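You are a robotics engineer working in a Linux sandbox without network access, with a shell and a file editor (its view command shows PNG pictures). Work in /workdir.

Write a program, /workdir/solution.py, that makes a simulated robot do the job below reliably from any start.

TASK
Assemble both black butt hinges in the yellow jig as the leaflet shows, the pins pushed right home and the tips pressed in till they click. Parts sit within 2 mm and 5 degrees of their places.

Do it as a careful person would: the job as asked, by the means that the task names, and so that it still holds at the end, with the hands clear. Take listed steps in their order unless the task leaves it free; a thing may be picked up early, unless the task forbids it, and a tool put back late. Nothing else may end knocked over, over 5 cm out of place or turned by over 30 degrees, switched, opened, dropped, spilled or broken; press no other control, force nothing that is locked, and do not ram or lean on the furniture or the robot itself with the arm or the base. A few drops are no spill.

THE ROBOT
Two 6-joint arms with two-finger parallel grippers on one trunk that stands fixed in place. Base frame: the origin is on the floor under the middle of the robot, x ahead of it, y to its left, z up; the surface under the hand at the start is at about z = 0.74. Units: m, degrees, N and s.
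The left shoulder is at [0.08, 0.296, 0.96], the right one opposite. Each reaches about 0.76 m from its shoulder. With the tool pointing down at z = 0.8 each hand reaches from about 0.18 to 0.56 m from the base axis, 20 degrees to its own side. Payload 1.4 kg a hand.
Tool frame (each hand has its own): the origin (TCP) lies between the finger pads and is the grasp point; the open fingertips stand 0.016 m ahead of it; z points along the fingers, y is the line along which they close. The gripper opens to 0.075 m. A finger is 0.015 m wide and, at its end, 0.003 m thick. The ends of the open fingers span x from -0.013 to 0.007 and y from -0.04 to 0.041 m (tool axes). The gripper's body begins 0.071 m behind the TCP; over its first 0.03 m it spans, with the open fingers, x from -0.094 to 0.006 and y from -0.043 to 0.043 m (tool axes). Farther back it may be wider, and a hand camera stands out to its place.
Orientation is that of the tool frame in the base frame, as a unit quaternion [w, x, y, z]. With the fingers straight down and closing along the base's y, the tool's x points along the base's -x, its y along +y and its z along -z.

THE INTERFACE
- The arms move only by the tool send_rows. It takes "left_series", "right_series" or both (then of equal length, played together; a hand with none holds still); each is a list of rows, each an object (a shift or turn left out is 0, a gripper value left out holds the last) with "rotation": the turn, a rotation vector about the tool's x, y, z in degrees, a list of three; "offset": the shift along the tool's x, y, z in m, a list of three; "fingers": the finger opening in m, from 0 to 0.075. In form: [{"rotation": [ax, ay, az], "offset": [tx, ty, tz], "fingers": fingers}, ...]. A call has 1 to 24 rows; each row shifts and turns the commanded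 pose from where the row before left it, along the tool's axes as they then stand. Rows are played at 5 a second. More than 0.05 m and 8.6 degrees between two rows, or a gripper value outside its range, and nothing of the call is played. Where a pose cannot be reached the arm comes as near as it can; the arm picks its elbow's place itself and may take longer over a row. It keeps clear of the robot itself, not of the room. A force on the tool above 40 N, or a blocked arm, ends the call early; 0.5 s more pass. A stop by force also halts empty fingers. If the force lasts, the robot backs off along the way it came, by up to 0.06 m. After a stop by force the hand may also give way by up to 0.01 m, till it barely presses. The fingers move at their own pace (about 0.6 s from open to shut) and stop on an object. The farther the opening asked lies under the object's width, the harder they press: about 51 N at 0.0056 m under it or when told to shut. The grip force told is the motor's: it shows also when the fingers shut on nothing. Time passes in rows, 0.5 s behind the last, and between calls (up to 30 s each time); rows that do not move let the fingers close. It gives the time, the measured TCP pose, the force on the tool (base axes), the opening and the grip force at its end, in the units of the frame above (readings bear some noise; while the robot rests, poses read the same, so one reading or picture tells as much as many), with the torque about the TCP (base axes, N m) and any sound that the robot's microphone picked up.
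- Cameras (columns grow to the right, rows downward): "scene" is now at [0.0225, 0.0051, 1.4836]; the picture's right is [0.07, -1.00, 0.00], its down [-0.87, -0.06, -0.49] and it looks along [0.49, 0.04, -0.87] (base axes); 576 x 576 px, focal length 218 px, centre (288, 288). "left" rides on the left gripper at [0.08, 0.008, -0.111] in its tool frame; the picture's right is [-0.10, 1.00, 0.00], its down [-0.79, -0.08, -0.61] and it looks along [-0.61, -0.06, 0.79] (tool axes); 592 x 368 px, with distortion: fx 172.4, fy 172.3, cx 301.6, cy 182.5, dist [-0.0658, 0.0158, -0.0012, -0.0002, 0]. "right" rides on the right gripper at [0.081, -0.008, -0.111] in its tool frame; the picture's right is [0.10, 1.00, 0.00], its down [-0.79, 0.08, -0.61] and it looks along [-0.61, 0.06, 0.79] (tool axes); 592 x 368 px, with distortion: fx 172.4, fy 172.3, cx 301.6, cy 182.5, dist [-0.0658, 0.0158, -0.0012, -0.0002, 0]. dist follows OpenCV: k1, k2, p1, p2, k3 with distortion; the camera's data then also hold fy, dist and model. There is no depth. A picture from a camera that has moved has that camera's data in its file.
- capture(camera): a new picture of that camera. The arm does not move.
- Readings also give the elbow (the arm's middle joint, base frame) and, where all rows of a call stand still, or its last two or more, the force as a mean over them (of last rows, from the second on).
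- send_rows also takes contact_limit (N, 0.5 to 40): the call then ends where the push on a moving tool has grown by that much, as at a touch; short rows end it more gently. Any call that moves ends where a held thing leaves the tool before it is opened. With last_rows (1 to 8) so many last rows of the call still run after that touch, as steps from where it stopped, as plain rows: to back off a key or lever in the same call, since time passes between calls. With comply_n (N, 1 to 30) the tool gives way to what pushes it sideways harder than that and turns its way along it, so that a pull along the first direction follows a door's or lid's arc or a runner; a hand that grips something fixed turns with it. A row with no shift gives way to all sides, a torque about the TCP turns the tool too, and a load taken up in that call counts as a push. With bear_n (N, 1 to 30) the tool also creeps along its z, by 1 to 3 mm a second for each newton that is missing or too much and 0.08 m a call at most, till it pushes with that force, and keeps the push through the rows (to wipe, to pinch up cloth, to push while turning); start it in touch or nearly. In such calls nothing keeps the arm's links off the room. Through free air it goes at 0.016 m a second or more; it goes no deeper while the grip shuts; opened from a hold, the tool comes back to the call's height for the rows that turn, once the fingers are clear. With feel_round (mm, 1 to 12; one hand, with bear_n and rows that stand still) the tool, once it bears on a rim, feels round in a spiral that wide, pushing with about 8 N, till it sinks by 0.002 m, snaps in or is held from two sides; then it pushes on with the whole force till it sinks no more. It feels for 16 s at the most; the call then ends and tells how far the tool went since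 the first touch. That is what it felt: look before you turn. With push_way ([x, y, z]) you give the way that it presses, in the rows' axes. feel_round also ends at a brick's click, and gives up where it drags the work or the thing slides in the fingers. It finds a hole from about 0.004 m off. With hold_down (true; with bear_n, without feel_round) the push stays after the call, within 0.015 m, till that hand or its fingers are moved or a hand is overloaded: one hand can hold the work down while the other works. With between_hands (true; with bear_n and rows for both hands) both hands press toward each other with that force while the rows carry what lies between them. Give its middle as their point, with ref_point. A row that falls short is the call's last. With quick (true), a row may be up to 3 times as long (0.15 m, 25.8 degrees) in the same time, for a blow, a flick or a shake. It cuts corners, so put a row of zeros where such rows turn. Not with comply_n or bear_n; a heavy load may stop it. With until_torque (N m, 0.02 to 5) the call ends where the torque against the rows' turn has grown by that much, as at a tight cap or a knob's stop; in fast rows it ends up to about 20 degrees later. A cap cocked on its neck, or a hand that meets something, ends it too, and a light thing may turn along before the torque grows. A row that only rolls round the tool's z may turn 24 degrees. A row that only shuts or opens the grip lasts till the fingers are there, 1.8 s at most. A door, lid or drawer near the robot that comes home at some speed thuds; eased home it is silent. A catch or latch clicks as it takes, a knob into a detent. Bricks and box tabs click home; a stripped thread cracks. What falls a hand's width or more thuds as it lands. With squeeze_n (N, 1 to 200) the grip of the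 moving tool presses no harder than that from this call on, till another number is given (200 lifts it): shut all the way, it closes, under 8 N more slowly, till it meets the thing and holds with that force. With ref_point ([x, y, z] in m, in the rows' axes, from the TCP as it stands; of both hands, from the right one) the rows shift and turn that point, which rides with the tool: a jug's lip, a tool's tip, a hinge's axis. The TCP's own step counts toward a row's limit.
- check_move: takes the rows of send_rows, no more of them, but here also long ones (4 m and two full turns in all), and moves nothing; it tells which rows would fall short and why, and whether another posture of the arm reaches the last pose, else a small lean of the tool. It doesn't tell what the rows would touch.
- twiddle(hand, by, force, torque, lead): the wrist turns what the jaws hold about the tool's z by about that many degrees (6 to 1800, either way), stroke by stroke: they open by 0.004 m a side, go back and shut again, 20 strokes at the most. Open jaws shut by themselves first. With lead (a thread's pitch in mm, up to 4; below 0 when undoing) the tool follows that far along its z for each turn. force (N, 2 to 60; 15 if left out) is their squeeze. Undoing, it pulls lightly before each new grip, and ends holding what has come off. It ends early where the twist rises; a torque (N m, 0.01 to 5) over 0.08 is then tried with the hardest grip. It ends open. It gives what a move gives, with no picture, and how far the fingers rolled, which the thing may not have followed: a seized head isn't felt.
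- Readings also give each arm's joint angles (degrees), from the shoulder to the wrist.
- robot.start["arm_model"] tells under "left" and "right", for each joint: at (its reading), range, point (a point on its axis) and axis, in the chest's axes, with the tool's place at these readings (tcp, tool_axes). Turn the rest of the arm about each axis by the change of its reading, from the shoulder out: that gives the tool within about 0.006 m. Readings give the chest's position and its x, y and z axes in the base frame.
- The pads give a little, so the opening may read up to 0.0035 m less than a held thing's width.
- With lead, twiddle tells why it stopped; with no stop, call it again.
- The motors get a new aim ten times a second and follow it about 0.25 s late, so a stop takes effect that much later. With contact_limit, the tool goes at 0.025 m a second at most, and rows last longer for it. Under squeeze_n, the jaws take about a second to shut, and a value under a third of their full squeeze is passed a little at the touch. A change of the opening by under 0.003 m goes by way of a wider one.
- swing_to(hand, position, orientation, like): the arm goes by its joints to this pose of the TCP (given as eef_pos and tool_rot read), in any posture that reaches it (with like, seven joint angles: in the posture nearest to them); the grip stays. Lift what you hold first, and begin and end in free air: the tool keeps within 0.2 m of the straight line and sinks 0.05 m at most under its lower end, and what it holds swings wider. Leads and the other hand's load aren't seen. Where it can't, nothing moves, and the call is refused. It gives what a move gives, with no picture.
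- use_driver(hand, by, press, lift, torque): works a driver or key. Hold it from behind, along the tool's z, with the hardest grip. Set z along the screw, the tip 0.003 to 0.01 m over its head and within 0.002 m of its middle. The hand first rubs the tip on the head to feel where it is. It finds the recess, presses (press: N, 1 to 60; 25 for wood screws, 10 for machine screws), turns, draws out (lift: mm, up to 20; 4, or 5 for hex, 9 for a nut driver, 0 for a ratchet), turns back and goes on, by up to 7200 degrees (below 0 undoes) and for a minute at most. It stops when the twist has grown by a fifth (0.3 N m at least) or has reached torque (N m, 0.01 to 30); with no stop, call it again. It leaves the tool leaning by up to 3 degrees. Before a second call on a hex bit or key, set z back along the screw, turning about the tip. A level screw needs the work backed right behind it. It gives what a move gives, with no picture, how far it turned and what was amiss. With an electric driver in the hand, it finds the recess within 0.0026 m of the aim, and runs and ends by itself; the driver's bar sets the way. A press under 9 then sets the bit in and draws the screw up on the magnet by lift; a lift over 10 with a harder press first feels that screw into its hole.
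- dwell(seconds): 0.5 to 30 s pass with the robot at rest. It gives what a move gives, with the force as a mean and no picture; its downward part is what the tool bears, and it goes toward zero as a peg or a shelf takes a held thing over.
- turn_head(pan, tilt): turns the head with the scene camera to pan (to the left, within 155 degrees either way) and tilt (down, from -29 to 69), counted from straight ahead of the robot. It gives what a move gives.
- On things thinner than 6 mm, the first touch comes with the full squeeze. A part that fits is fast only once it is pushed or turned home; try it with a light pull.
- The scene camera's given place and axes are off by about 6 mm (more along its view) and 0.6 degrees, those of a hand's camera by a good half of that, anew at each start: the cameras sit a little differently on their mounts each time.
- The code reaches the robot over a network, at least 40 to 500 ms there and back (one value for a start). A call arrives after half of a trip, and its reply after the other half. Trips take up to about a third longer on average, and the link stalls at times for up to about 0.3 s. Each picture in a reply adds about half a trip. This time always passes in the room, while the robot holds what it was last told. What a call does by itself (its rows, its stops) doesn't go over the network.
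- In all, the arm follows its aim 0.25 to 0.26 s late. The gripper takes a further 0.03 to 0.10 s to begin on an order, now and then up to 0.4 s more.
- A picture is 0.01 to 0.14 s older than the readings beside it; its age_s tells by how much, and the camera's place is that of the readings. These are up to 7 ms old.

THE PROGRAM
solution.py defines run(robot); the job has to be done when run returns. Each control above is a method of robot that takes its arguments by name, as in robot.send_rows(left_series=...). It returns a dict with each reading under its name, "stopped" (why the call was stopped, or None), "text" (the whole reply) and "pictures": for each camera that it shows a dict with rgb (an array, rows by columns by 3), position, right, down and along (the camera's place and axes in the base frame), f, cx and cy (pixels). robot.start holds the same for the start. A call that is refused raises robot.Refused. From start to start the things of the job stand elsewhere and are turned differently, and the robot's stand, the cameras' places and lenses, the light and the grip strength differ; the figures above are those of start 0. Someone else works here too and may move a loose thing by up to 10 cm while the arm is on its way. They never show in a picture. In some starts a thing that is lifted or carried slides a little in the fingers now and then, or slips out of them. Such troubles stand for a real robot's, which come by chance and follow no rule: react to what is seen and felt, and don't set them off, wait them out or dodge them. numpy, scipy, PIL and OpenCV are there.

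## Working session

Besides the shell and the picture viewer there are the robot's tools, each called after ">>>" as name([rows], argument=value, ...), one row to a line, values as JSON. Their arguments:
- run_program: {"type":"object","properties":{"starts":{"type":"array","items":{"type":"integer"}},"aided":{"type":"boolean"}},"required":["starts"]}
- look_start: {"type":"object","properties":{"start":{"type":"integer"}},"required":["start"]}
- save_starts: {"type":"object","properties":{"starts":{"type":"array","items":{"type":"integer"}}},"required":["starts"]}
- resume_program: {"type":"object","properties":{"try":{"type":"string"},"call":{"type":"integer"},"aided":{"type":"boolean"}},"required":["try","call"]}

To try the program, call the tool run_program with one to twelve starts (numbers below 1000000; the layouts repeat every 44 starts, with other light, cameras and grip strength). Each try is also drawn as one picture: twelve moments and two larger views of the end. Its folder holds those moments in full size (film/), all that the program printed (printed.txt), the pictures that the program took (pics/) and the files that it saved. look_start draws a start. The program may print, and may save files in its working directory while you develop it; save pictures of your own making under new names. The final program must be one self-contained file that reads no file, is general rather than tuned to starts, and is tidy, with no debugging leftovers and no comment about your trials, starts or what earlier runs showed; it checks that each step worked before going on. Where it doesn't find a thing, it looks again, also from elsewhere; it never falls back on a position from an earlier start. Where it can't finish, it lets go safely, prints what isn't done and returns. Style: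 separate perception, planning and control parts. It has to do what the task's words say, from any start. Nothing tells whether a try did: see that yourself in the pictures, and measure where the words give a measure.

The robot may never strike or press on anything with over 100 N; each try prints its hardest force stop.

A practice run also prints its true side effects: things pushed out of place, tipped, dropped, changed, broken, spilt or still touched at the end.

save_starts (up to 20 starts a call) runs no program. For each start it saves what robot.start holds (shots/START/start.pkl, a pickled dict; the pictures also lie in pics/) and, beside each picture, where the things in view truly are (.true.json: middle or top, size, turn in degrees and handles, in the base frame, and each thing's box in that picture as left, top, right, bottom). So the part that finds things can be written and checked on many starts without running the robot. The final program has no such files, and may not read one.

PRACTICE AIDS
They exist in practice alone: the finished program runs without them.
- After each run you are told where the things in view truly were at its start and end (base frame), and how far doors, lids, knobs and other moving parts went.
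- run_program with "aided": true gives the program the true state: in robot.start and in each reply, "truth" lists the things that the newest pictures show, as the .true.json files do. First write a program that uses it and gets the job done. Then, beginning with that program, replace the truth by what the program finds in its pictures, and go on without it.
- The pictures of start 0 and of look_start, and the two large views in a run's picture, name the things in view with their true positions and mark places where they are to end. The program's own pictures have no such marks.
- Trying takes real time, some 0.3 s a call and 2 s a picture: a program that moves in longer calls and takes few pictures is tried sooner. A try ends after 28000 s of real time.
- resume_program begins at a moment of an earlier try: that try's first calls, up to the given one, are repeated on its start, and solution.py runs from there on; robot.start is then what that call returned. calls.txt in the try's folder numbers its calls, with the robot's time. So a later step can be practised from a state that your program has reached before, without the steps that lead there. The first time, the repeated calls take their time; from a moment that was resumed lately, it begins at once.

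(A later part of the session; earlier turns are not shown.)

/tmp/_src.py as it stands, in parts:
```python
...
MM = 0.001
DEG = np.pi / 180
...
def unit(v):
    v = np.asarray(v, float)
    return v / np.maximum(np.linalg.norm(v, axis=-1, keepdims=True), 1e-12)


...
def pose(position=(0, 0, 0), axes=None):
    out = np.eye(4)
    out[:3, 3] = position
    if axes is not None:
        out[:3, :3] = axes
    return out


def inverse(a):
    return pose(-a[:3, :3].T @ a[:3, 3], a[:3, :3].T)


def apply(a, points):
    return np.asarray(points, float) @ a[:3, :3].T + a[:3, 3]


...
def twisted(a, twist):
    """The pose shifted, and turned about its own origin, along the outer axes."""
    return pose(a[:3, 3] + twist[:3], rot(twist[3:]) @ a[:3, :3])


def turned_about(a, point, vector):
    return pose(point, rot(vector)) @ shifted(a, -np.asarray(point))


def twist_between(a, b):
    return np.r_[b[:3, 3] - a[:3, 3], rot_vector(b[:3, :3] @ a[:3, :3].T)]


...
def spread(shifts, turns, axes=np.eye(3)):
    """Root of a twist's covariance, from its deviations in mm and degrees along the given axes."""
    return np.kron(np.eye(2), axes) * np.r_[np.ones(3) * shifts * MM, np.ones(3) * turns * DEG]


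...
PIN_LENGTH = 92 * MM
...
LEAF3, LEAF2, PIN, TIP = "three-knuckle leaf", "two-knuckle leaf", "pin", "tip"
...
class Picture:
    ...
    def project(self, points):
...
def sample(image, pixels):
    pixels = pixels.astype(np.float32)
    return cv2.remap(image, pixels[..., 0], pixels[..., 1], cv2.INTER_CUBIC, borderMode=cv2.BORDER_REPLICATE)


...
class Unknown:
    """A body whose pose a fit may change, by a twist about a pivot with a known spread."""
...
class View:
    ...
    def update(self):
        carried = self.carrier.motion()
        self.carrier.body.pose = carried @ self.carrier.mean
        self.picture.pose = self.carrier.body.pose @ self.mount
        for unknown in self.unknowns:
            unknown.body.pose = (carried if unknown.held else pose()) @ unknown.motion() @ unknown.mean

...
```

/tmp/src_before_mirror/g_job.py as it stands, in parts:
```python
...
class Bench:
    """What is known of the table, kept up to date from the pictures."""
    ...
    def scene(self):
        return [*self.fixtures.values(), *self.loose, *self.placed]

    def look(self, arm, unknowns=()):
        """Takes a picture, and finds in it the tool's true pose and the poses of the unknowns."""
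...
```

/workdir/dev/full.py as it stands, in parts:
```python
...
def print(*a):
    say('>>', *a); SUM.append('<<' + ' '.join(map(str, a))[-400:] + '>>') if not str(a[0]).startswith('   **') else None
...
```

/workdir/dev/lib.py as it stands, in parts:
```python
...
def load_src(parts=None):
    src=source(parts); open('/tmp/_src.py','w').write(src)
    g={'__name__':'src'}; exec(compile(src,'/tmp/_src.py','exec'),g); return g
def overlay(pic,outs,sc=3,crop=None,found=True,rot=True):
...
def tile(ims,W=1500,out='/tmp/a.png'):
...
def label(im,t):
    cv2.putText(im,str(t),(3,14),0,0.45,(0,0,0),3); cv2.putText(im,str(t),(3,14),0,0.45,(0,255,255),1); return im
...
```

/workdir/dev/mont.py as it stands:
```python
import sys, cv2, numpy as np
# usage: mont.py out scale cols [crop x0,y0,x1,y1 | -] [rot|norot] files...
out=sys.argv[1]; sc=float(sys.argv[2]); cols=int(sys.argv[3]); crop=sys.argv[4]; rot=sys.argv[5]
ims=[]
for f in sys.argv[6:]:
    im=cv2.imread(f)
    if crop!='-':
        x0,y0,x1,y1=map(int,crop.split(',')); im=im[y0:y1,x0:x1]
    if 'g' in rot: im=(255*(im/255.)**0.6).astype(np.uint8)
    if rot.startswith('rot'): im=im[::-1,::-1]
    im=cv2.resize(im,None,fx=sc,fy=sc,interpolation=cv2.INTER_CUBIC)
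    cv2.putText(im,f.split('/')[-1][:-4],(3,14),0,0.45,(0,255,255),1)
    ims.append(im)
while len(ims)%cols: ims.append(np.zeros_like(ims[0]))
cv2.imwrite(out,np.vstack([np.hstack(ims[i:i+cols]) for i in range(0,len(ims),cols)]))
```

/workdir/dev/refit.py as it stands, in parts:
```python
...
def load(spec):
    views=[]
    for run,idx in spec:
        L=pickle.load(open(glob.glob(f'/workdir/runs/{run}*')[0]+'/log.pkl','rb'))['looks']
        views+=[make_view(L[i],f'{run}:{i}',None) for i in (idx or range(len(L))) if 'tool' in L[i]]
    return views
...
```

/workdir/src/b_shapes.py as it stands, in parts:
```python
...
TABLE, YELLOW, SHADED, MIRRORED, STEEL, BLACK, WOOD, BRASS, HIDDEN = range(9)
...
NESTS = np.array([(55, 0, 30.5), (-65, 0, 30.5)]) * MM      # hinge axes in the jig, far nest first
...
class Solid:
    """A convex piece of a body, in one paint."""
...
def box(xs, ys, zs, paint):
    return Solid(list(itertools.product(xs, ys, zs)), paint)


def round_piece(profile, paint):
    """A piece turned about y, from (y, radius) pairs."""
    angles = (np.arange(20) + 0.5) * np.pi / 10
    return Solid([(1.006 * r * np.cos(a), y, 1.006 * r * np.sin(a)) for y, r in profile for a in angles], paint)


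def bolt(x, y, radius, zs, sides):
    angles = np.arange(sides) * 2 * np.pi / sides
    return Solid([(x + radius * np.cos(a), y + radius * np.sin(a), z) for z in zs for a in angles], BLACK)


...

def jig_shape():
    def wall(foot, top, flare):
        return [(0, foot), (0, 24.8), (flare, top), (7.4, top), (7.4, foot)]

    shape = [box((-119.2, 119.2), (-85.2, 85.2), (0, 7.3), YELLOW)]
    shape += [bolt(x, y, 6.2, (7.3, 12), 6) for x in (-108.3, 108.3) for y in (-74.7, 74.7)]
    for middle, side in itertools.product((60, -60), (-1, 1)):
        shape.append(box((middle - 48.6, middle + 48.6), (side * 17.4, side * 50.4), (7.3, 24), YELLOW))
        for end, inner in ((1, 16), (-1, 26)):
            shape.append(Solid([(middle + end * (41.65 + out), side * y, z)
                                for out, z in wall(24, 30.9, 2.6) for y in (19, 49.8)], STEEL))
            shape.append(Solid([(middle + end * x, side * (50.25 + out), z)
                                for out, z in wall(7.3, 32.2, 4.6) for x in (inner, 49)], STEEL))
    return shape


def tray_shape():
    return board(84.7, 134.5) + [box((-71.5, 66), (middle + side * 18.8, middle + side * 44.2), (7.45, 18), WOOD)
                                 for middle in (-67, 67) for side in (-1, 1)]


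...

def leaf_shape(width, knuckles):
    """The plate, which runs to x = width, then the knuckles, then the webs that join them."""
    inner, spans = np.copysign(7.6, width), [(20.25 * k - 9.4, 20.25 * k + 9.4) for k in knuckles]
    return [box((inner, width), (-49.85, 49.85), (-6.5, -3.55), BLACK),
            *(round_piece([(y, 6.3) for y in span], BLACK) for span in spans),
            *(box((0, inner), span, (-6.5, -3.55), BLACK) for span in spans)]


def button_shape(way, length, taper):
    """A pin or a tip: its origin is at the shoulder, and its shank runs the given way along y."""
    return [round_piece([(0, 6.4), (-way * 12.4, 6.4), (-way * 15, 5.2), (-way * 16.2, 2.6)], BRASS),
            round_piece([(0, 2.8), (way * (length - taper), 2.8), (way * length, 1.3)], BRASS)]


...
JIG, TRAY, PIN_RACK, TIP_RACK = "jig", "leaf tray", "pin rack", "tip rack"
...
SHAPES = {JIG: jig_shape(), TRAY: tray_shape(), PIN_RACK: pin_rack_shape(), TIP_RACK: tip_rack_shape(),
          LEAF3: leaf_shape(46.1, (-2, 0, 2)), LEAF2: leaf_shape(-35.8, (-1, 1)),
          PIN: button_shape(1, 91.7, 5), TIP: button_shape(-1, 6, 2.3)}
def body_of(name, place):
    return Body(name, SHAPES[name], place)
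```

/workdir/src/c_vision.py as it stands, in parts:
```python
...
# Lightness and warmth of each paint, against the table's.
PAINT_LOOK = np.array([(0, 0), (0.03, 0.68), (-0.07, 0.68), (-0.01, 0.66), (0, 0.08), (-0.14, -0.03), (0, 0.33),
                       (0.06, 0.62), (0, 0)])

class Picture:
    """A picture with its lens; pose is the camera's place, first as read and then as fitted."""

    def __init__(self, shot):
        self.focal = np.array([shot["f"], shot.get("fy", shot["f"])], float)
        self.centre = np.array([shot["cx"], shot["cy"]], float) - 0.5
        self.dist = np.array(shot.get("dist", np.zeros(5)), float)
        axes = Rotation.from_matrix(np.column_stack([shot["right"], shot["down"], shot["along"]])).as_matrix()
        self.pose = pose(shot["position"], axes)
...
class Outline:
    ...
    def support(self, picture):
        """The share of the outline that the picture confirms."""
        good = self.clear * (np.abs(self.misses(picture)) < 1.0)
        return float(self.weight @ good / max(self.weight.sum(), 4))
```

View /tmp/a.png

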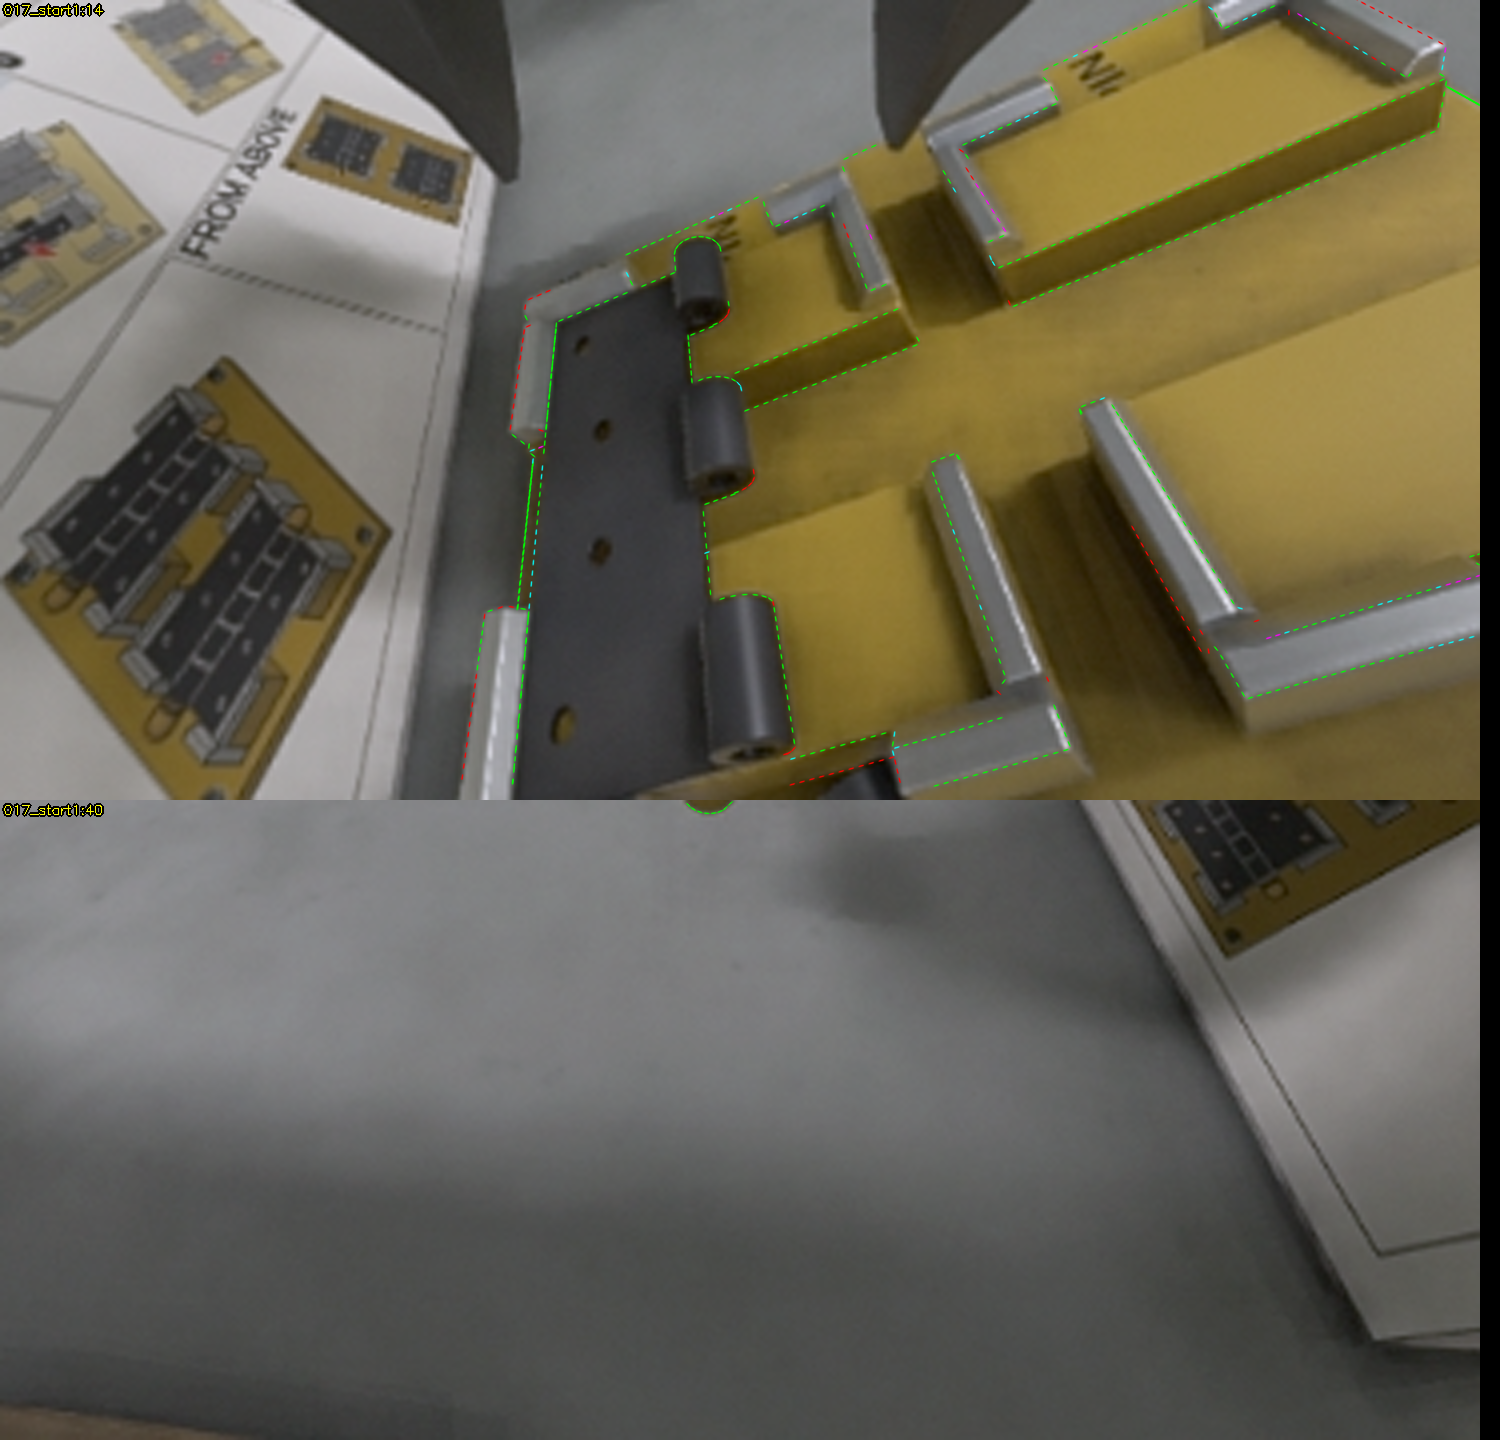

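```bash
cd /workdir && python3 - <<'E'
p='src/b_shapes.py'; s=open(p).read()
old=s[s.index("def jig_shape():"):s.index("def tray_shape():")]
new='''def slab(middle, half, zs):
    """A yellow block with bevelled top edges."""
    return Solid([(*(middle + corner * (np.array(half) - inset)), z)
                  for corner in np.array([(1, 1), (1, -1), (-1, 1), (-1, -1)])
                  for inset, z in ((0, zs[0]), (0, zs[1] - 0.6), (0.6, zs[1]))], YELLOW)


def jig_shape():
    def wall(foot, top, flare):
        return [(0, foot), (0, top - 4.3), (flare, top), (7.3, top), (7.3, foot)]

    shape = [slab((0, 0), (119.9, 85.85), (1.6, 8))]
    shape += [bolt(x, y, 6.2, (8, 13), 6) for x in (-108.6, 108.6) for y in (-74.8, 74.8)]
    for middle, side in itertools.product((60.1, -59.9), (-1, 1)):
        shape.append(slab((middle, side * 33.7), (48.85, 16.2), (8, 24)))
        for end, inner in ((1, 16), (-1, 26.2)):
            shape.append(Solid([(middle + end * (41.7 + out), side * y, z)
                                for out, z in wall(24, 31, 2.35) for y in (18.9, 49.5)], STEEL))
            shape.append(Solid([(middle + end * x, side * (50.75 + out), z)
                                for out, z in wall(8, 32.15, 2.7) for x in (inner, 49)], STEEL))
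    return shape


'''
s=s.replace(old,new)
old=s[s.index("def leaf_shape("):s.index("def button_shape(")]
new='''def leaf_shape(width, knuckles):
    """The plate, which runs to x = width, then the knuckles, then the webs that join them."""
    inner, spans = np.copysign(7.8, width), [(20.3 * k - 9.35, 20.3 * k + 9.35) for k in knuckles]
    return [box((inner, width), (-50, 50), (-6.5, -3.35), BLACK),
            *(round_piece([(y, 6.15) for y in span], BLACK) for span in spans),
            *(box((0, inner), span, (-6.5, -3.35), BLACK) for span in spans)]


'''
s=s.replace(old,new).replace("leaf_shape(46.1,","leaf_shape(46.2,").replace("leaf_shape(-35.8,","leaf_shape(-35.65,")
open(p,'w').write(s)
p='src/c_vision.py'; s=open(p).read()
old=s[s.index("PAINT_LOOK = "):s.index("class Picture")]
new='''PAINT_LOOK = np.array([(0, 0), (0.03, 0.66), (-0.07, 0.73), (-0.02, 0.48), (0.04, 0.02), (-0.15, -0.03), (0, 0.33),
                       (0.06, 0.6), (0, 0)])


'''
s=s.replace(old,new); open(p,'w').write(s)
E
cat > dev/relook.py <<'E'
# replays logged looks with the present src
import sys; sys.path.insert(0,'/workdir/dev')
from lib import *
G=load_src(); globals().update({k:v for k,v in G.items() if k[:2]!='__'})
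class FakeErr:
    def __init__(s,cov): s.cov=cov
    def predict(s,*a): return np.zeros(6),s.cov
    def learn(s,*a): pass
class FakeArm:
    def __init__(s,r,tool=None):
        s.name=r['arm']; s.side=1 if s.name=='left' else -1; s.r=r; s.tool=r['tool0'] if tool is None else tool; s.error=FakeErr(r['cov']); s.angles=s.travel=None; s.reading=r['reading']; s.gap=r['gap']; s.mount=r['mount']
        s.held=r['held'] and body_of(r['held'][0],pose()); s.hold=r['held'] and r['held'][1]
    def capture(s): return Picture(s.r['shot'])
def bench_of(r):
    bodies=[body_of(*b) for b in r['scene0']]
    b=Bench({x.name:x for x in bodies[:4]}); jig=b.fixtures[JIG].pose
    for x in bodies[4:]:
        own=(inverse(jig)@x.pose)[:3,3]; seated=min(np.linalg.norm((own-n)[[0,2]]) for n in NESTS)<0.001 and abs(own[1])<0.07 and not (r['where']=='take')
        (b.placed if seated else b.loose).append(x)
    return b
def relook(r,tool=None):
    b=bench_of(r); arm=FakeArm(r,tool); un=[]
    for n,mean,root,pivot in r['unknowns']:
        body=min((x for x in b.scene() if x.name==n),key=lambda x:np.linalg.norm(x.pose[:3,3]-mean[:3,3])); body.pose=mean; un.append(Unknown(body,root,pivot))
    return b.look(arm,un),b,arm
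def looks(run): return pickle.load(open(glob.glob(f'/workdir/runs/{run}*')[0]+'/log.pkl','rb'))['looks']
def fmt(v,n=1): return '['+' '.join(f'{x:.{n}f}' for x in np.ravel(v))+']'
E
cat > /tmp/r3.py <<'E'
import sys; sys.path.insert(0,'/workdir/dev')
from relook import *
ba=pickle.load(open('/tmp/ba.pkl','rb')); cache={}; rng=np.random.default_rng(0); D=[]; T=[]
for name,ref in ba.items():
    run,i=name.split(':'); L=cache.setdefault(run,None) or looks(run); cache[run]=L; r=L[int(i)]
    if r['fitted'][0][0]!=JIG: continue
    out=[]
    for k in range(3):
        r=dict(r); r['cov']=r['cov']+spread(0.7,0.2)**2
        tool=twisted(ref,1.3*np.linalg.cholesky(r['cov']+spread(0.7,0.4)**2)@rng.normal(size=6)) if k else None
        t=time.time()
        try: v,b,arm=relook(r,tool)
        except Trouble as e: out.append('FAIL'); continue
        T.append(time.time()-t); d=twist_between(ref,v.carrier.body.pose)*U; D.append(d); out.append(fmt(d)+f'{v.support(b.fixtures[JIG]):.2f}')
    if np.abs(D[-3:]).max()>0.5 or 'FAIL' in out: print(name,r['where'],*out)
print('rms',np.sqrt(np.mean(np.square(D),0)).round(2),'time',np.mean(T))
E
python3 /tmp/r3.py
```

```text
014:4 enter [0.0 -0.0 0.2 -0.1 0.1 0.1]0.85 [0.2 -0.2 0.8 -0.3 0.1 0.1]0.84 [-0.6 -0.1 0.3 -0.1 -0.1 -0.1]0.84
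014:6 enter [0.1 0.1 -0.0 -0.1 0.1 0.1]0.81 [-0.3 -0.2 0.2 -0.1 -0.0 -0.0]0.82 [0.7 0.5 0.1 -0.2 0.2 0.3]0.81
016:6 enter [0.6 0.5 -0.2 -0.1 0.1 0.2]0.79 [0.7 0.4 0.3 -0.3 0.2 0.3]0.81 [-0.9 -0.6 0.7 -0.2 -0.2 -0.3]0.80
017_start1:37 approaches [-0.0 -0.3 -0.5 0.4 -0.0 -0.0]0.84 [-0.0 -0.0 0.1 -0.0 -0.0 -0.0]0.84 [-0.9 -0.7 1.2 -0.4 -0.2 -0.3]0.85
017_start1:40 approaches [0.5 0.0 -0.5 0.3 0.1 0.2]0.86 [-0.0 -0.1 1.8 -0.9 -0.0 -0.0]0.87 [-1.9 -1.2 1.1 -0.1 -0.5 -0.7]0.86
rms [0.25 0.19 0.27 0.13 0.07 0.09] time 0.45750314900369354
```

```bash
cd /workdir && cat > /tmp/r4.py <<'E'
import sys; sys.path.insert(0,'/workdir/dev')
from relook import *
L=looks('017_start1'); ims=[]
for i in (35,36,37,38,40,42,44,46,48,50,52):
    r=L[i]; v,b,arm=relook(r); jig=b.fixtures[JIG].pose; seat=jig@pose(NESTS[0]-0.05*Y)
    old=dict(r['fitted'])[PIN]
    tip=lambda p:(apply(inverse(seat),apply(p,PIN_LENGTH*Y)))*1000
    print(i,'old',fmt(tip(old)),'new',fmt(tip(arm.held.pose)),'hold',fmt(arm.hold[:3,3]*1000),fmt(arm.hold[:3,1],3),'elev',np.degrees(np.arcsin(unit(v.picture.pose[:3,3]-seat[:3,3])[2])).round(1), 'gap',r['gap'])
    if i in (38,52):
        c=v.picture.project(seat[:3,3]).astype(int); crop=(c[0]-45,c[1]-50,c[0]+45,c[1]+30)
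        ims+=[label(overlay(v.picture,[],8,crop),i),label(overlay(v.picture,list(v.outlines.values()),8,crop),i)]
tile(ims)
E
python3 /tmp/r4.py
```

```text
35 old [-11.6 -177.2 26.5] new [-11.4 -177.4 26.3] hold [-6.0 -0.1 15.8] [-0.962 -0.006 0.274] elev 18.6 gap 0.0115
36 old [1.0 -5.3 31.9] new [1.4 -5.3 32.7] hold [-5.8 0.1 15.7] [-0.965 -0.001 0.263] elev 31.6 gap 0.0115
37 old [0.0 -4.2 0.3] new [0.1 -4.2 1.2] hold [-5.8 0.1 15.6] [-0.965 -0.001 0.262] elev 26.0 gap 0.0115
38 old [-0.1 -4.1 0.0] new [-0.0 -4.1 1.0] hold [-5.8 0.1 15.6] [-0.965 -0.001 0.262] elev 25.8 gap 0.0115
40 old [1.2 -4.2 0.5] new [1.3 -4.2 1.5] hold [-5.8 0.1 15.4] [-0.969 -0.002 0.246] elev 26.5 gap 0.0115
42 old [-0.9 -4.4 -2.6] new [-0.7 -4.4 -1.7] hold [-5.8 0.1 15.4] [-0.970 -0.002 0.241] elev 26.1 gap 0.0115
44 old [0.6 -4.5 1.1] new [0.6 -4.5 2.1] hold [-5.8 0.1 15.4] [-0.970 -0.002 0.244] elev 26.8 gap 0.0115
46 old [1.1 -5.1 0.7] new [1.1 -5.0 1.7] hold [-5.8 0.1 15.3] [-0.970 -0.001 0.244] elev 26.5 gap 0.0115
48 old [-0.3 -4.7 0.6] new [-0.2 -4.7 1.5] hold [-5.7 0.1 15.3] [-0.970 -0.001 0.243] elev 26.4 gap 0.0115
50 old [0.8 -4.1 -3.4] new [1.0 -4.2 -2.5] hold [-5.7 0.1 15.4] [-0.968 0.000 0.251] elev 26.1 gap 0.0115
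52 old [-0.7 -3.8 -0.8] new [-0.7 -3.9 0.4] hold [-5.7 0.2 15.3] [-0.969 0.001 0.246] elev 26.3 gap 0.0115
```

View /tmp/a.png

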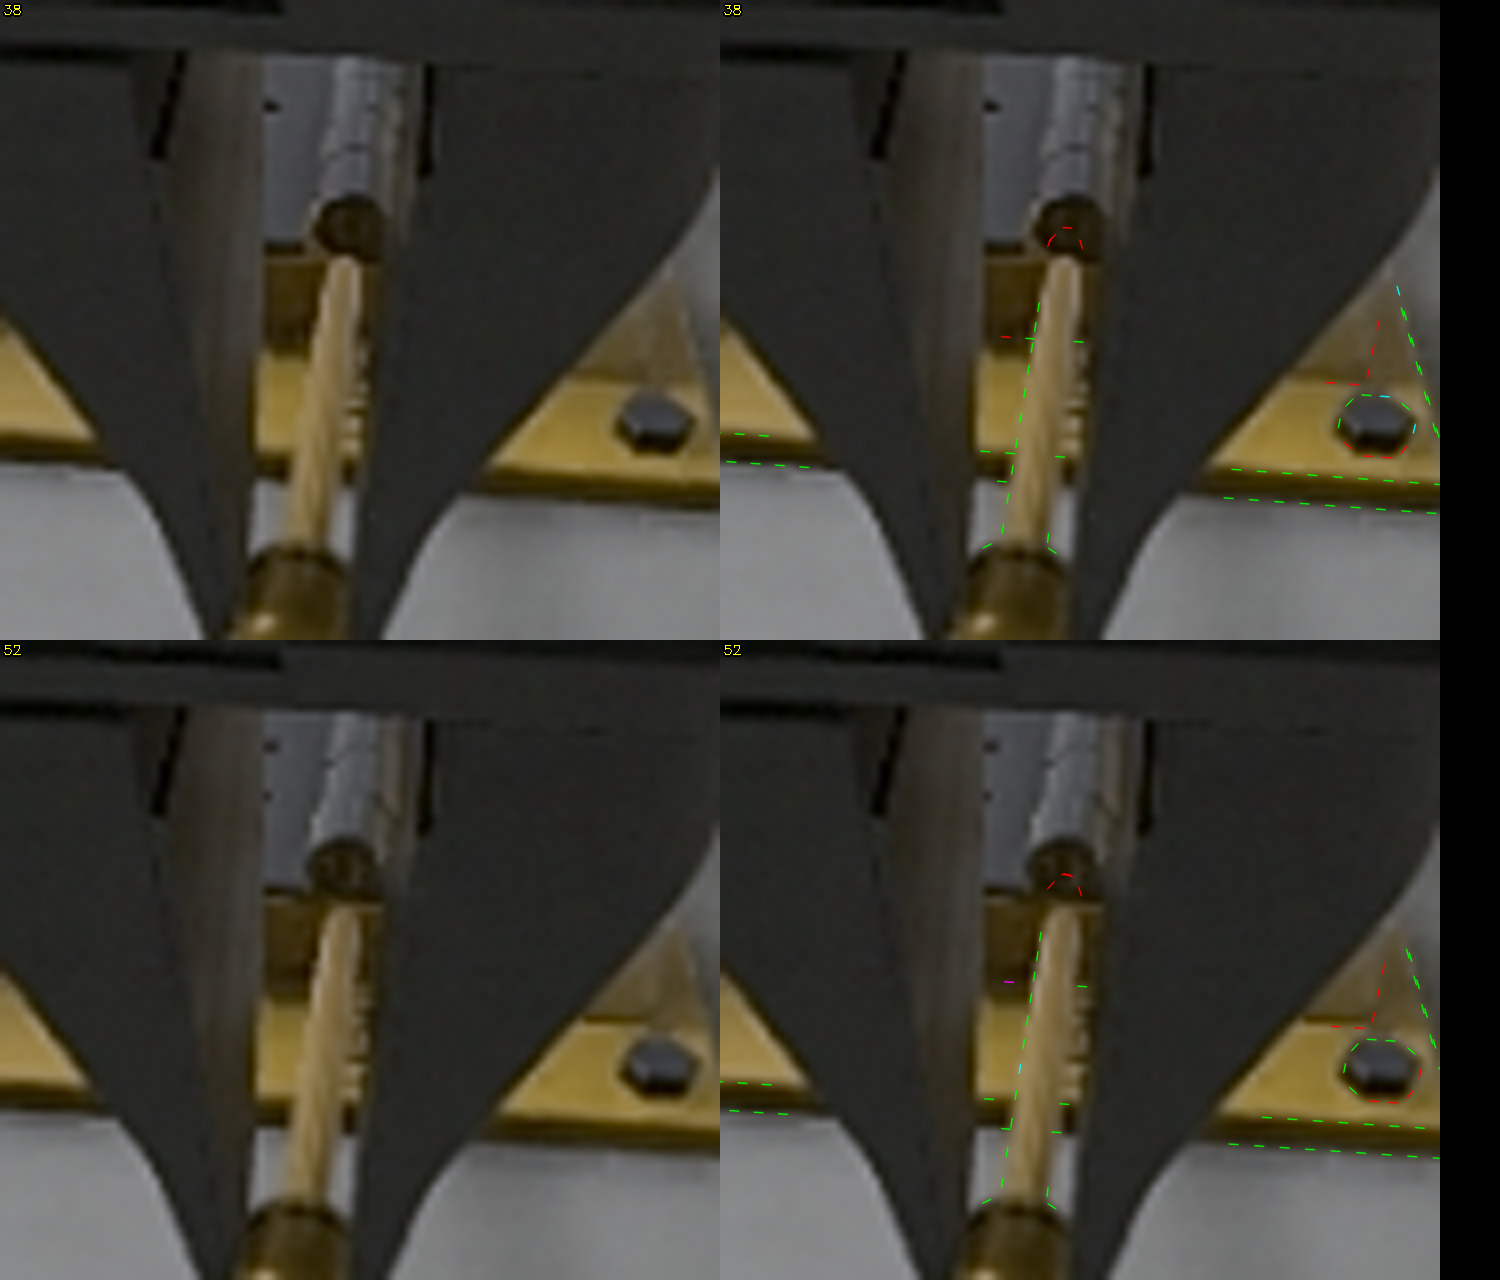

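```bash
cd /workdir && cat > /tmp/r5.py <<'E'
import sys; sys.path.insert(0,'/workdir/dev')
from relook import *
ims=[]
for run,idx in (('017_start1',(28,35,36,37,38,44,50,52,59,60)),('014',(3,4,6)),('016',(3,4,6))):
    L=looks(run)
    for i in idx:
        r=L[i]
        if not r['held']: continue
        v,b,arm=relook(r); pin=arm.held; p=v.picture
        grip=apply(pin.pose,-7.5*MM*Y); across=v.carrier.body.pose[:3,1]
        ang=np.arange(-8,8.1,0.25)*DEG
        pts=np.array([apply(turned_about(pin.pose,grip,a*across),PIN_LENGTH*Y) for a in ang])
        px=p.project(pts); look=sample(p.look,px[None])[0]
        print(run,i,r['where'],'dz',fmt((pts[[0,-1],2]-pts[32,2])*1000),'px',np.linalg.norm(px[0]-px[-1]).round(1))
        print('  L',' '.join(f'{x*100:3.0f}' for x in look[::2,0])); print('  W',' '.join(f'{x*100:3.0f}' for x in look[::2,1]))
        c=px[32].astype(int); im=overlay(p,[],6,(c[0]-15,c[1]-25,c[0]+15,c[1]+20),rot=False)
        for q in px[::16]: cv2.circle(im,tuple(((q-[c[0]-15,c[1]-25]+0.5)*6).astype(int)),2,(0,0,255),-1)
        ims.append(label(np.ascontiguousarray(im[::-1,::-1]),f'{run[:3]}:{i}'))
tile(ims)
L=looks('017_start1'); v,b,arm=relook(L[55]); print(v.support(b.fixtures[JIG]))
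tile([label(overlay(Picture(L[i]['shot']),[],1.25),i) for i in (4,15,29,32)],out='/tmp/b.png')
E
python3 /tmp/r5.py
```

```text
017_start1 28 take dz [13.8 -13.9] px 18.7
  L  87 101 114 120 120 120 120 119 119 119 119 119 119 119 118 117 115 113 112 112 111 111 111 111 111 111 112 112 112 113 113 113 113
  W   9   3  -2  -3  -2  -1  -1  -1  -0  -0   0   1   2   4   7  12  20  28  36  41  44  46  46  47  47  47  47  47  47  47  46  46  46
017_start1 35 take dz [13.9 -13.8] px 18.5
  L 123 122 119 114 106  99  95  99 108 113 115 117 119 119 120 120 121 121 121 120 117 115 114 113 113 113 113 113 114 114 114 114 114
  W  62  59  59  63  72  72  61  36  14   3   2   0  -0   0  -0  -0   0   2   4   9  16  25  33  38  41  42  43  43  42  42  42  42  41
017_start1 36 approaches dz [13.8 -13.9] px 18.6
  L 108 108 107 107 107 106 106 106 105 105 104 103 102 102 103 103 103 103 102 103 105 111 115 116 116 116 116 116 116 115 115 115 115
  W  -7  -8  -8  -8  -7  -6  -6  -6  -7  -8  -8  -9  -9  -9  -9  -9  -9  -7  -2   5  13  18  24  29  34  37  39  40  40  41  41  41  42
017_start1 37 approaches dz [13.9 -13.8] px 18.6
  L 104 104 104 104 104 104 103 100  92  83  78  79  80  81  80  81  82  81  80  82  91 105 115 116 117 116 116 116 116 115 115 115 115
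  W  -8  -8  -8  -8  -8  -8  -6  -5   5  20  38  48  57  60  60  55  48  46  49  49  44  34  29  32  36  38  39  40  40  41  42  42  43
017_start1 38 approaches dz [13.8 -13.8] px 18.6
  L 103 103 103 103 103 103 101  95  87  79  76  79  80  80  80  80  81  80  80  82  91 103 114 115 116 116 115 115 115 115 114 114 114
  W  -8  -8  -8  -8  -8  -8  -6  -3   8  26  42  48  54  57  58  57  52  52  54  53  46  36  30  34  38  40  41  42  42  41  41  42  42
017_start1 44 approaches dz [13.9 -13.8] px 18.6
  L 102 103 103 103 103 103 103 100  94  85  77  75  76  78  78  78  79  79  79  79  77  82  90 101 110 112 113 113 113 113 113 113 113
  W  -8  -8  -7  -6  -6  -6  -7  -5  -2  10  26  37  47  51  56  59  58  54  50  51  57  57  51  44  39  40  43  44  45  45  44  44  43
017_start1 50 approaches dz [13.9 -13.8] px 18.6
  L 106 105 103  96  87  83  82  83  83  83  84  85  86  88  88  87  87  92  97  98 100 102 107 113 115 116 116 116 116 116 116 115 115
  W  -4  -2  -1   9  24  37  49  53  57  58  54  47  39  33  32  42  55  57  58  64  67  65  55  46  43  44  46  47  48  48  48  48  48
017_start1 52 approaches dz [13.8 -13.8] px 18.6
  L 104 104 104 103 104 101  96  88  81  79  80  81  81  81  81  81  82  83  82  84  90  99 107 111 113 113 113 113 113 113 113 113 113
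  W  -7  -7  -7  -6  -5  -3   1  13  28  40  49  52  55  57  56  52  46  45  52  59  59  52  44  42  43  45  46  46  46  46  46  46  47
017_start1 59 take dz [13.8 -13.9] px 18.8
  L  78  77  75  79  86 101 114 118 118 118 118 118 118 118 118 115 112 110 110 110 110 110 110 110 110 109 109 109 109 110 110 110 110
  W   3   3   5   6   5   1  -3  -3  -2  -1  -1  -1  -0   2   4  12  21  31  38  42  45  47  48  49  50  50  50  49  49  48  48  48  48
017_start1 60 approaches dz [13.8 -13.8] px 18.8
  L  83  83  83  83  86  93  99 100 100  99  98  98  97  98 101 108 115 116 117 116 116 116 116 116 115 115 115 115 116 116 116 116 117
  W   5   3   2   2   1  -2  -4  -4  -5  -5  -4  -0   4  14  23  25  27  32  38  41  44  45  46  47  47  47  47  47  47  47  47  46  46
014 3 take dz [13.9 -13.8] px 20.0
  L 101 100 102 105 108 110 110 109 104  98  94  96 103 110 114 116 116 116 116 115 115 115 114 114 114 113 113 113 113 113 112 112 112
  W  31  37  43  48  49  51  51  51  56  62  64  56  43  35  33  34  37  38  39  39  40  40  40  41  41  41  41  41  40  41  41  41  42
014 4 enter dz [13.8 -13.8] px 20.1
  L 110 115 117 115 110 102  97  98 104 109 111 110 109 109 110 112 115 116 117 116 116 115 115 114 114 113 113 113 113 113 112 112 112
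  W  28  25  23  24  26  26  24  15   6   2  -1  -0   1   5  10  15  20  24  27  30  31  32  33  34  35  35  36  36  37  37  38  38  39
014 6 enter dz [13.8 -13.8] px 20.1
  L 102 101 102 102 102 102 100  96  91  84  79  76  78  80  85  92  99 106 109 111 111 112 112 112 113 113 114 114 114 114 115 115 115
  W  -0   0   1   1   0   0   1   2   4   9  13  17  21  24  30  35  35  35  36  38  40  41  42  42  42  42  42  42  41  41  42  42  42
016 3 take dz [13.9 -13.8] px 20.0
  L 102 101 103 106 110 112 112 111 108 102  96  95 101 108 113 116 117 117 116 116 116 116 115 115 115 115 115 115 114 114 114 114 114
  W  30  35  41  44  47  48  50  51  53  61  63  58  46  34  32  32  34  36  38  38  38  38  39  39  39  39  39  40  40  40  40  40  40
016 4 enter dz [13.8 -13.8] px 20.0
  L 104 112 117 116 114 108 101  98 100 106 109 109 109 109 111 113 116 117 117 117 116 116 115 115 115 114 114 114 114 114 114 114 113
  W  33  26  23  23  25  27  29  23  13   6   1   1   2   6  11  16  20  23  26  28  30  32  33  34  35  36  37  37  38  38  39  39  39
016 6 enter dz [13.8 -13.8] px 20.1
  L 103 102 100 100 101 101 101 100  96  88  79  73  76  83  93  99 104 109 110 111 112 112 113 113 113 113 114 114 114 115 115 115 115
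  W  -2  -2  -3  -3  -3  -2  -2  -2  -2  -1   1   4   8  12  18  24  27  30  32  34  36  37  39  40  41  41  42  41  41  41  42  42  42
0.6643740461787415
```

View /tmp/a.png

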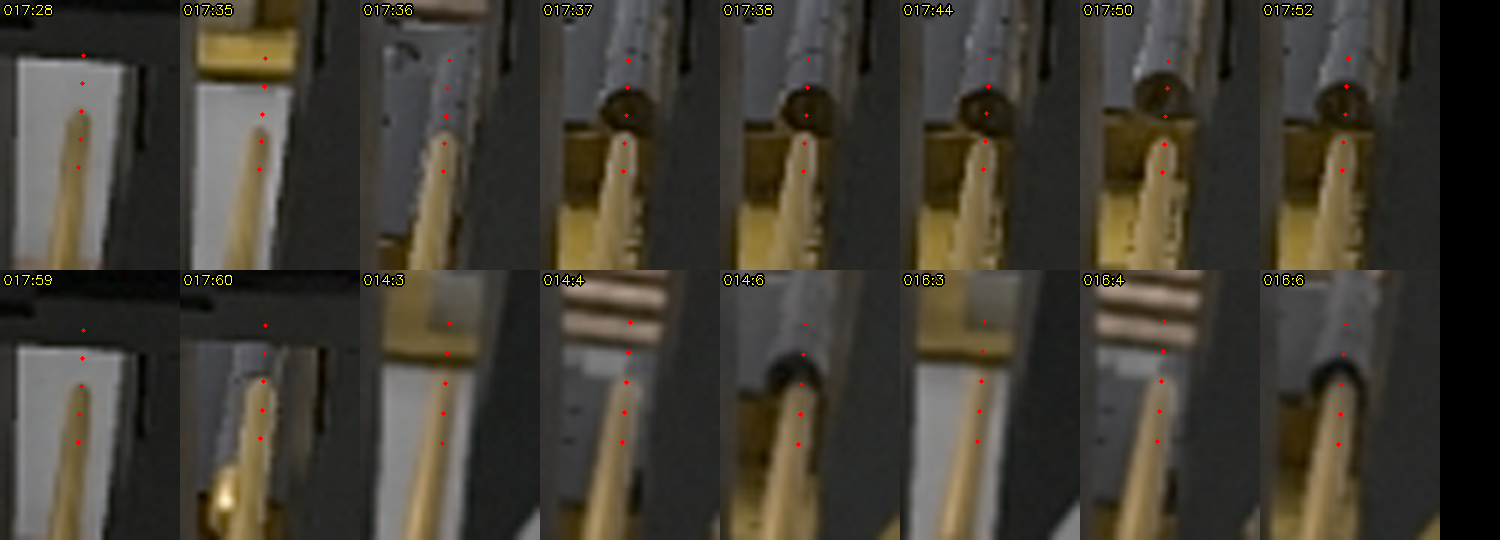

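View /tmp/b.png

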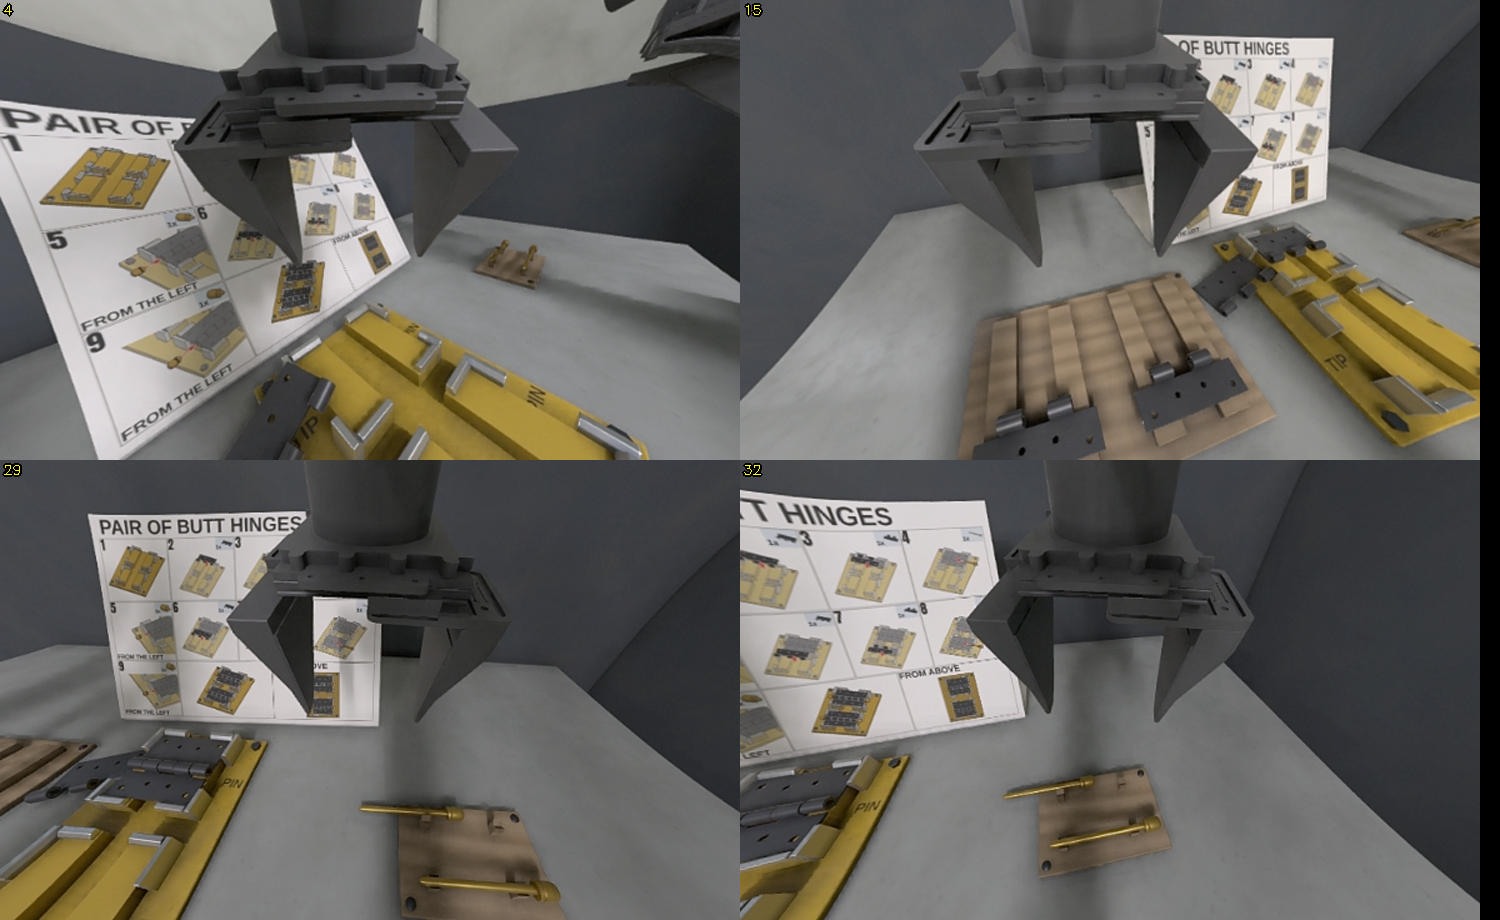

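```bash
cd /workdir && python3 - <<'E'
import json,glob,numpy as np
for s in range(44):
    T={}
    for f in glob.glob(f'shots/{s}/pics/*.true.json'):
        d=json.load(open(f)); d=d if isinstance(d,list) else d.get('things',d)
        for t in d: T.setdefault(t['name'],[]).append(t)
    if s==0: print({k:v[0] for k,v in T.items()})
    l=T['leaflet'][0]; p=min((t for t in T['button-head pin']),key=lambda t:t['middle'][0]) if 'button-head pin' in T else None
    print(s,l['middle'],l.get('turn'),l['size'], p and p['middle'],end='\n' if s%2 else ' | ')
E
cat runs/017_start1/printed.txt | tail -5 | cut -c1-600
```

```text
{'three-knuckle leaf': {'name': 'three-knuckle leaf', 'centre': [0.497, 0.397, 0.764], 'size': [0.013, 0.052, 0.1], 'yaw': 8.0, 'tilt': 90, 'foot_top_z': [0.758, 0.771]}, 'two-knuckle leaf': {'name': 'two-knuckle leaf', 'centre': [0.414, 0.397, 0.764], 'size': [0.013, 0.042, 0.1], 'yaw': 179.0, 'tilt': 90, 'foot_top_z': [0.758, 0.771], 'box': [184, 281, 210, 293]}, 'button-head pin': {'name': 'button-head pin', 'centre': [0.431, -0.302, 0.764], 'size': [0.013, 0.013, 0.109], 'yaw': 10.0, 'tilt': 90, 'foot_top_z': [0.758, 0.771], 'box': [366, 291, 396, 295]}, 'button tip': {'name': 'button tip', 'centre': [0.315, 0.296, 0.763], 'size': [0.013, 0.013, 0.023], 'yaw': 90.0, 'tilt': 90, 'foot_top_z': [0.757, 0.77]}, 'leaflet': {'name': 'leaflet', 'centre': [0.72, 0.146, 0.873], 'size': [0.42, 0.193, 0.265], 'yaw': -89.0, 'tilt': 0, 'foot_top_z': [0.74, 1.005], 'box': [210, 170, 324, 252]}}
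           ~~~~~~~~~~~^^^^^^^^^^^^^^^^^^^^^^^^^^^^
  File "solution.py", line 1018, in settle
    raise Trouble(f"something is in the {self.name} hand's way")
<run_path>.Trouble: something is in the right hand's way
>>Traceback (most recent call last):
  File "<stdin>", line 8, in <module>
  File "<stdin>", line 8, in <lambda>
KeyError: 'middle'
```

```bash
cd /workdir && python3 - <<'E'
import json,glob,numpy as np
R=[]
for s in range(44):
    T={}
    for f in glob.glob(f'shots/{s}/pics/*.true.json'):
        d=json.load(open(f)); d=d if isinstance(d,list) else d.get('things',d)
        for t in d: T.setdefault(t['name'],[]).append(t)
    l=T['leaflet'][0]; p=T.get('button tip')
    if p:
        dx=p[0]['centre'][0]-0.315; dy=max(t['centre'][1] for t in p)-0.296
        R.append((s,round(dx,2),round(dy,2),round(l['centre'][0]-0.45-dx,3),round(l['centre'][1]-0.03-dy,3),l['yaw'],l['size'][1]))
for r in R: print(r,end=' ')
E
python3 dev/mont.py /tmp/a.png 1 3 - no runs/017_start1/film/*0*.png 2>&1 | tail -1; ls runs/017_start1/film
```

```text
00_0s.png
01_21s.png
02_53s.png
03_78s.png
04_102s.png
05_128s.png
06_168s.png
07_208s.png
08_260s.png
09_321s.png
10_419s.png
11_509s.pngTraceback (most recent call last):
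  File "<stdin>", line 8, in <module>
KeyError: 'leaflet'
```

```bash
cd /workdir && python3 - <<'E'
import json,glob,numpy as np
R=[]
for s in range(48):
    T={}
    for f in glob.glob(f'shots/{s}/pics/*.true.json'):
        d=json.load(open(f)); d=d if isinstance(d,list) else d.get('things',d)
        for t in d: T.setdefault(t['name'],[]).append(t)
    p=T.get('button tip')
    if p and 'leaflet' in T:
        l=T['leaflet'][0]
        dx=p[0]['centre'][0]-0.315; dy=max(t['centre'][1] for t in p)-0.296
        R.append((s,round(dx,2),round(dy,2),round(l['centre'][0]-0.45-dx,3),round(l['centre'][1]-0.03-dy,3),l['yaw'],l['size'][1]))
for r in R: print(*r,end=' | ')
E
```

```text
0 0.0 0.0 0.27 0.116 -89.0 0.193 | 2 0.0 0.0 0.223 0.081 -90.0 0.193 | 3 0.0 0.0 0.246 -0.005 -83.0 0.193 | 6 0.05 0.0 0.224 0.085 -80.0 0.193 | 11 0.0 -0.05 0.239 -0.098 -86.0 0.193 | 12 -0.05 -0.1 0.26 -0.026 -86.0 0.193 | 14 0.0 -0.1 0.241 0.003 -97.0 0.193 | 18 0.0 -0.05 0.253 0.017 -96.0 0.193 | 20 0.0 -0.05 0.228 0.052 -83.0 0.193 | 22 0.0 0.05 0.239 -0.019 -100.0 0.193 | 27 0.0 0.0 0.235 0.001 -91.0 0.193 | 30 0.0 0.0 0.231 -0.08 -89.0 0.193 | 34 -0.05 0.0 0.235 0.001 -100.0 0.193 | 35 -0.05 -0.1 0.263 0.093 -91.0 0.193 | 36 0.0 -0.1 0.23 0.053 -79.0 0.193 | 37 -0.05 0.05 0.247 -0.069 -86.0 0.193 | 39 -0.05 -0.15 0.237 0.13 -81.0 0.193 | 40 0.0 -0.15 0.229 -0.029 -88.0 0.193 | 43 0.0 -0.1 0.242 0.022 -93.0 0.193 | 45 0.0 -0.1 0.249 -0.025 -87.0 0.193 | 46 0.0 0.0 0.223 0.081 -90.0 0.193 | 47 0.0 0.0 0.246 -0.005 -83.0 0.193 | 
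```

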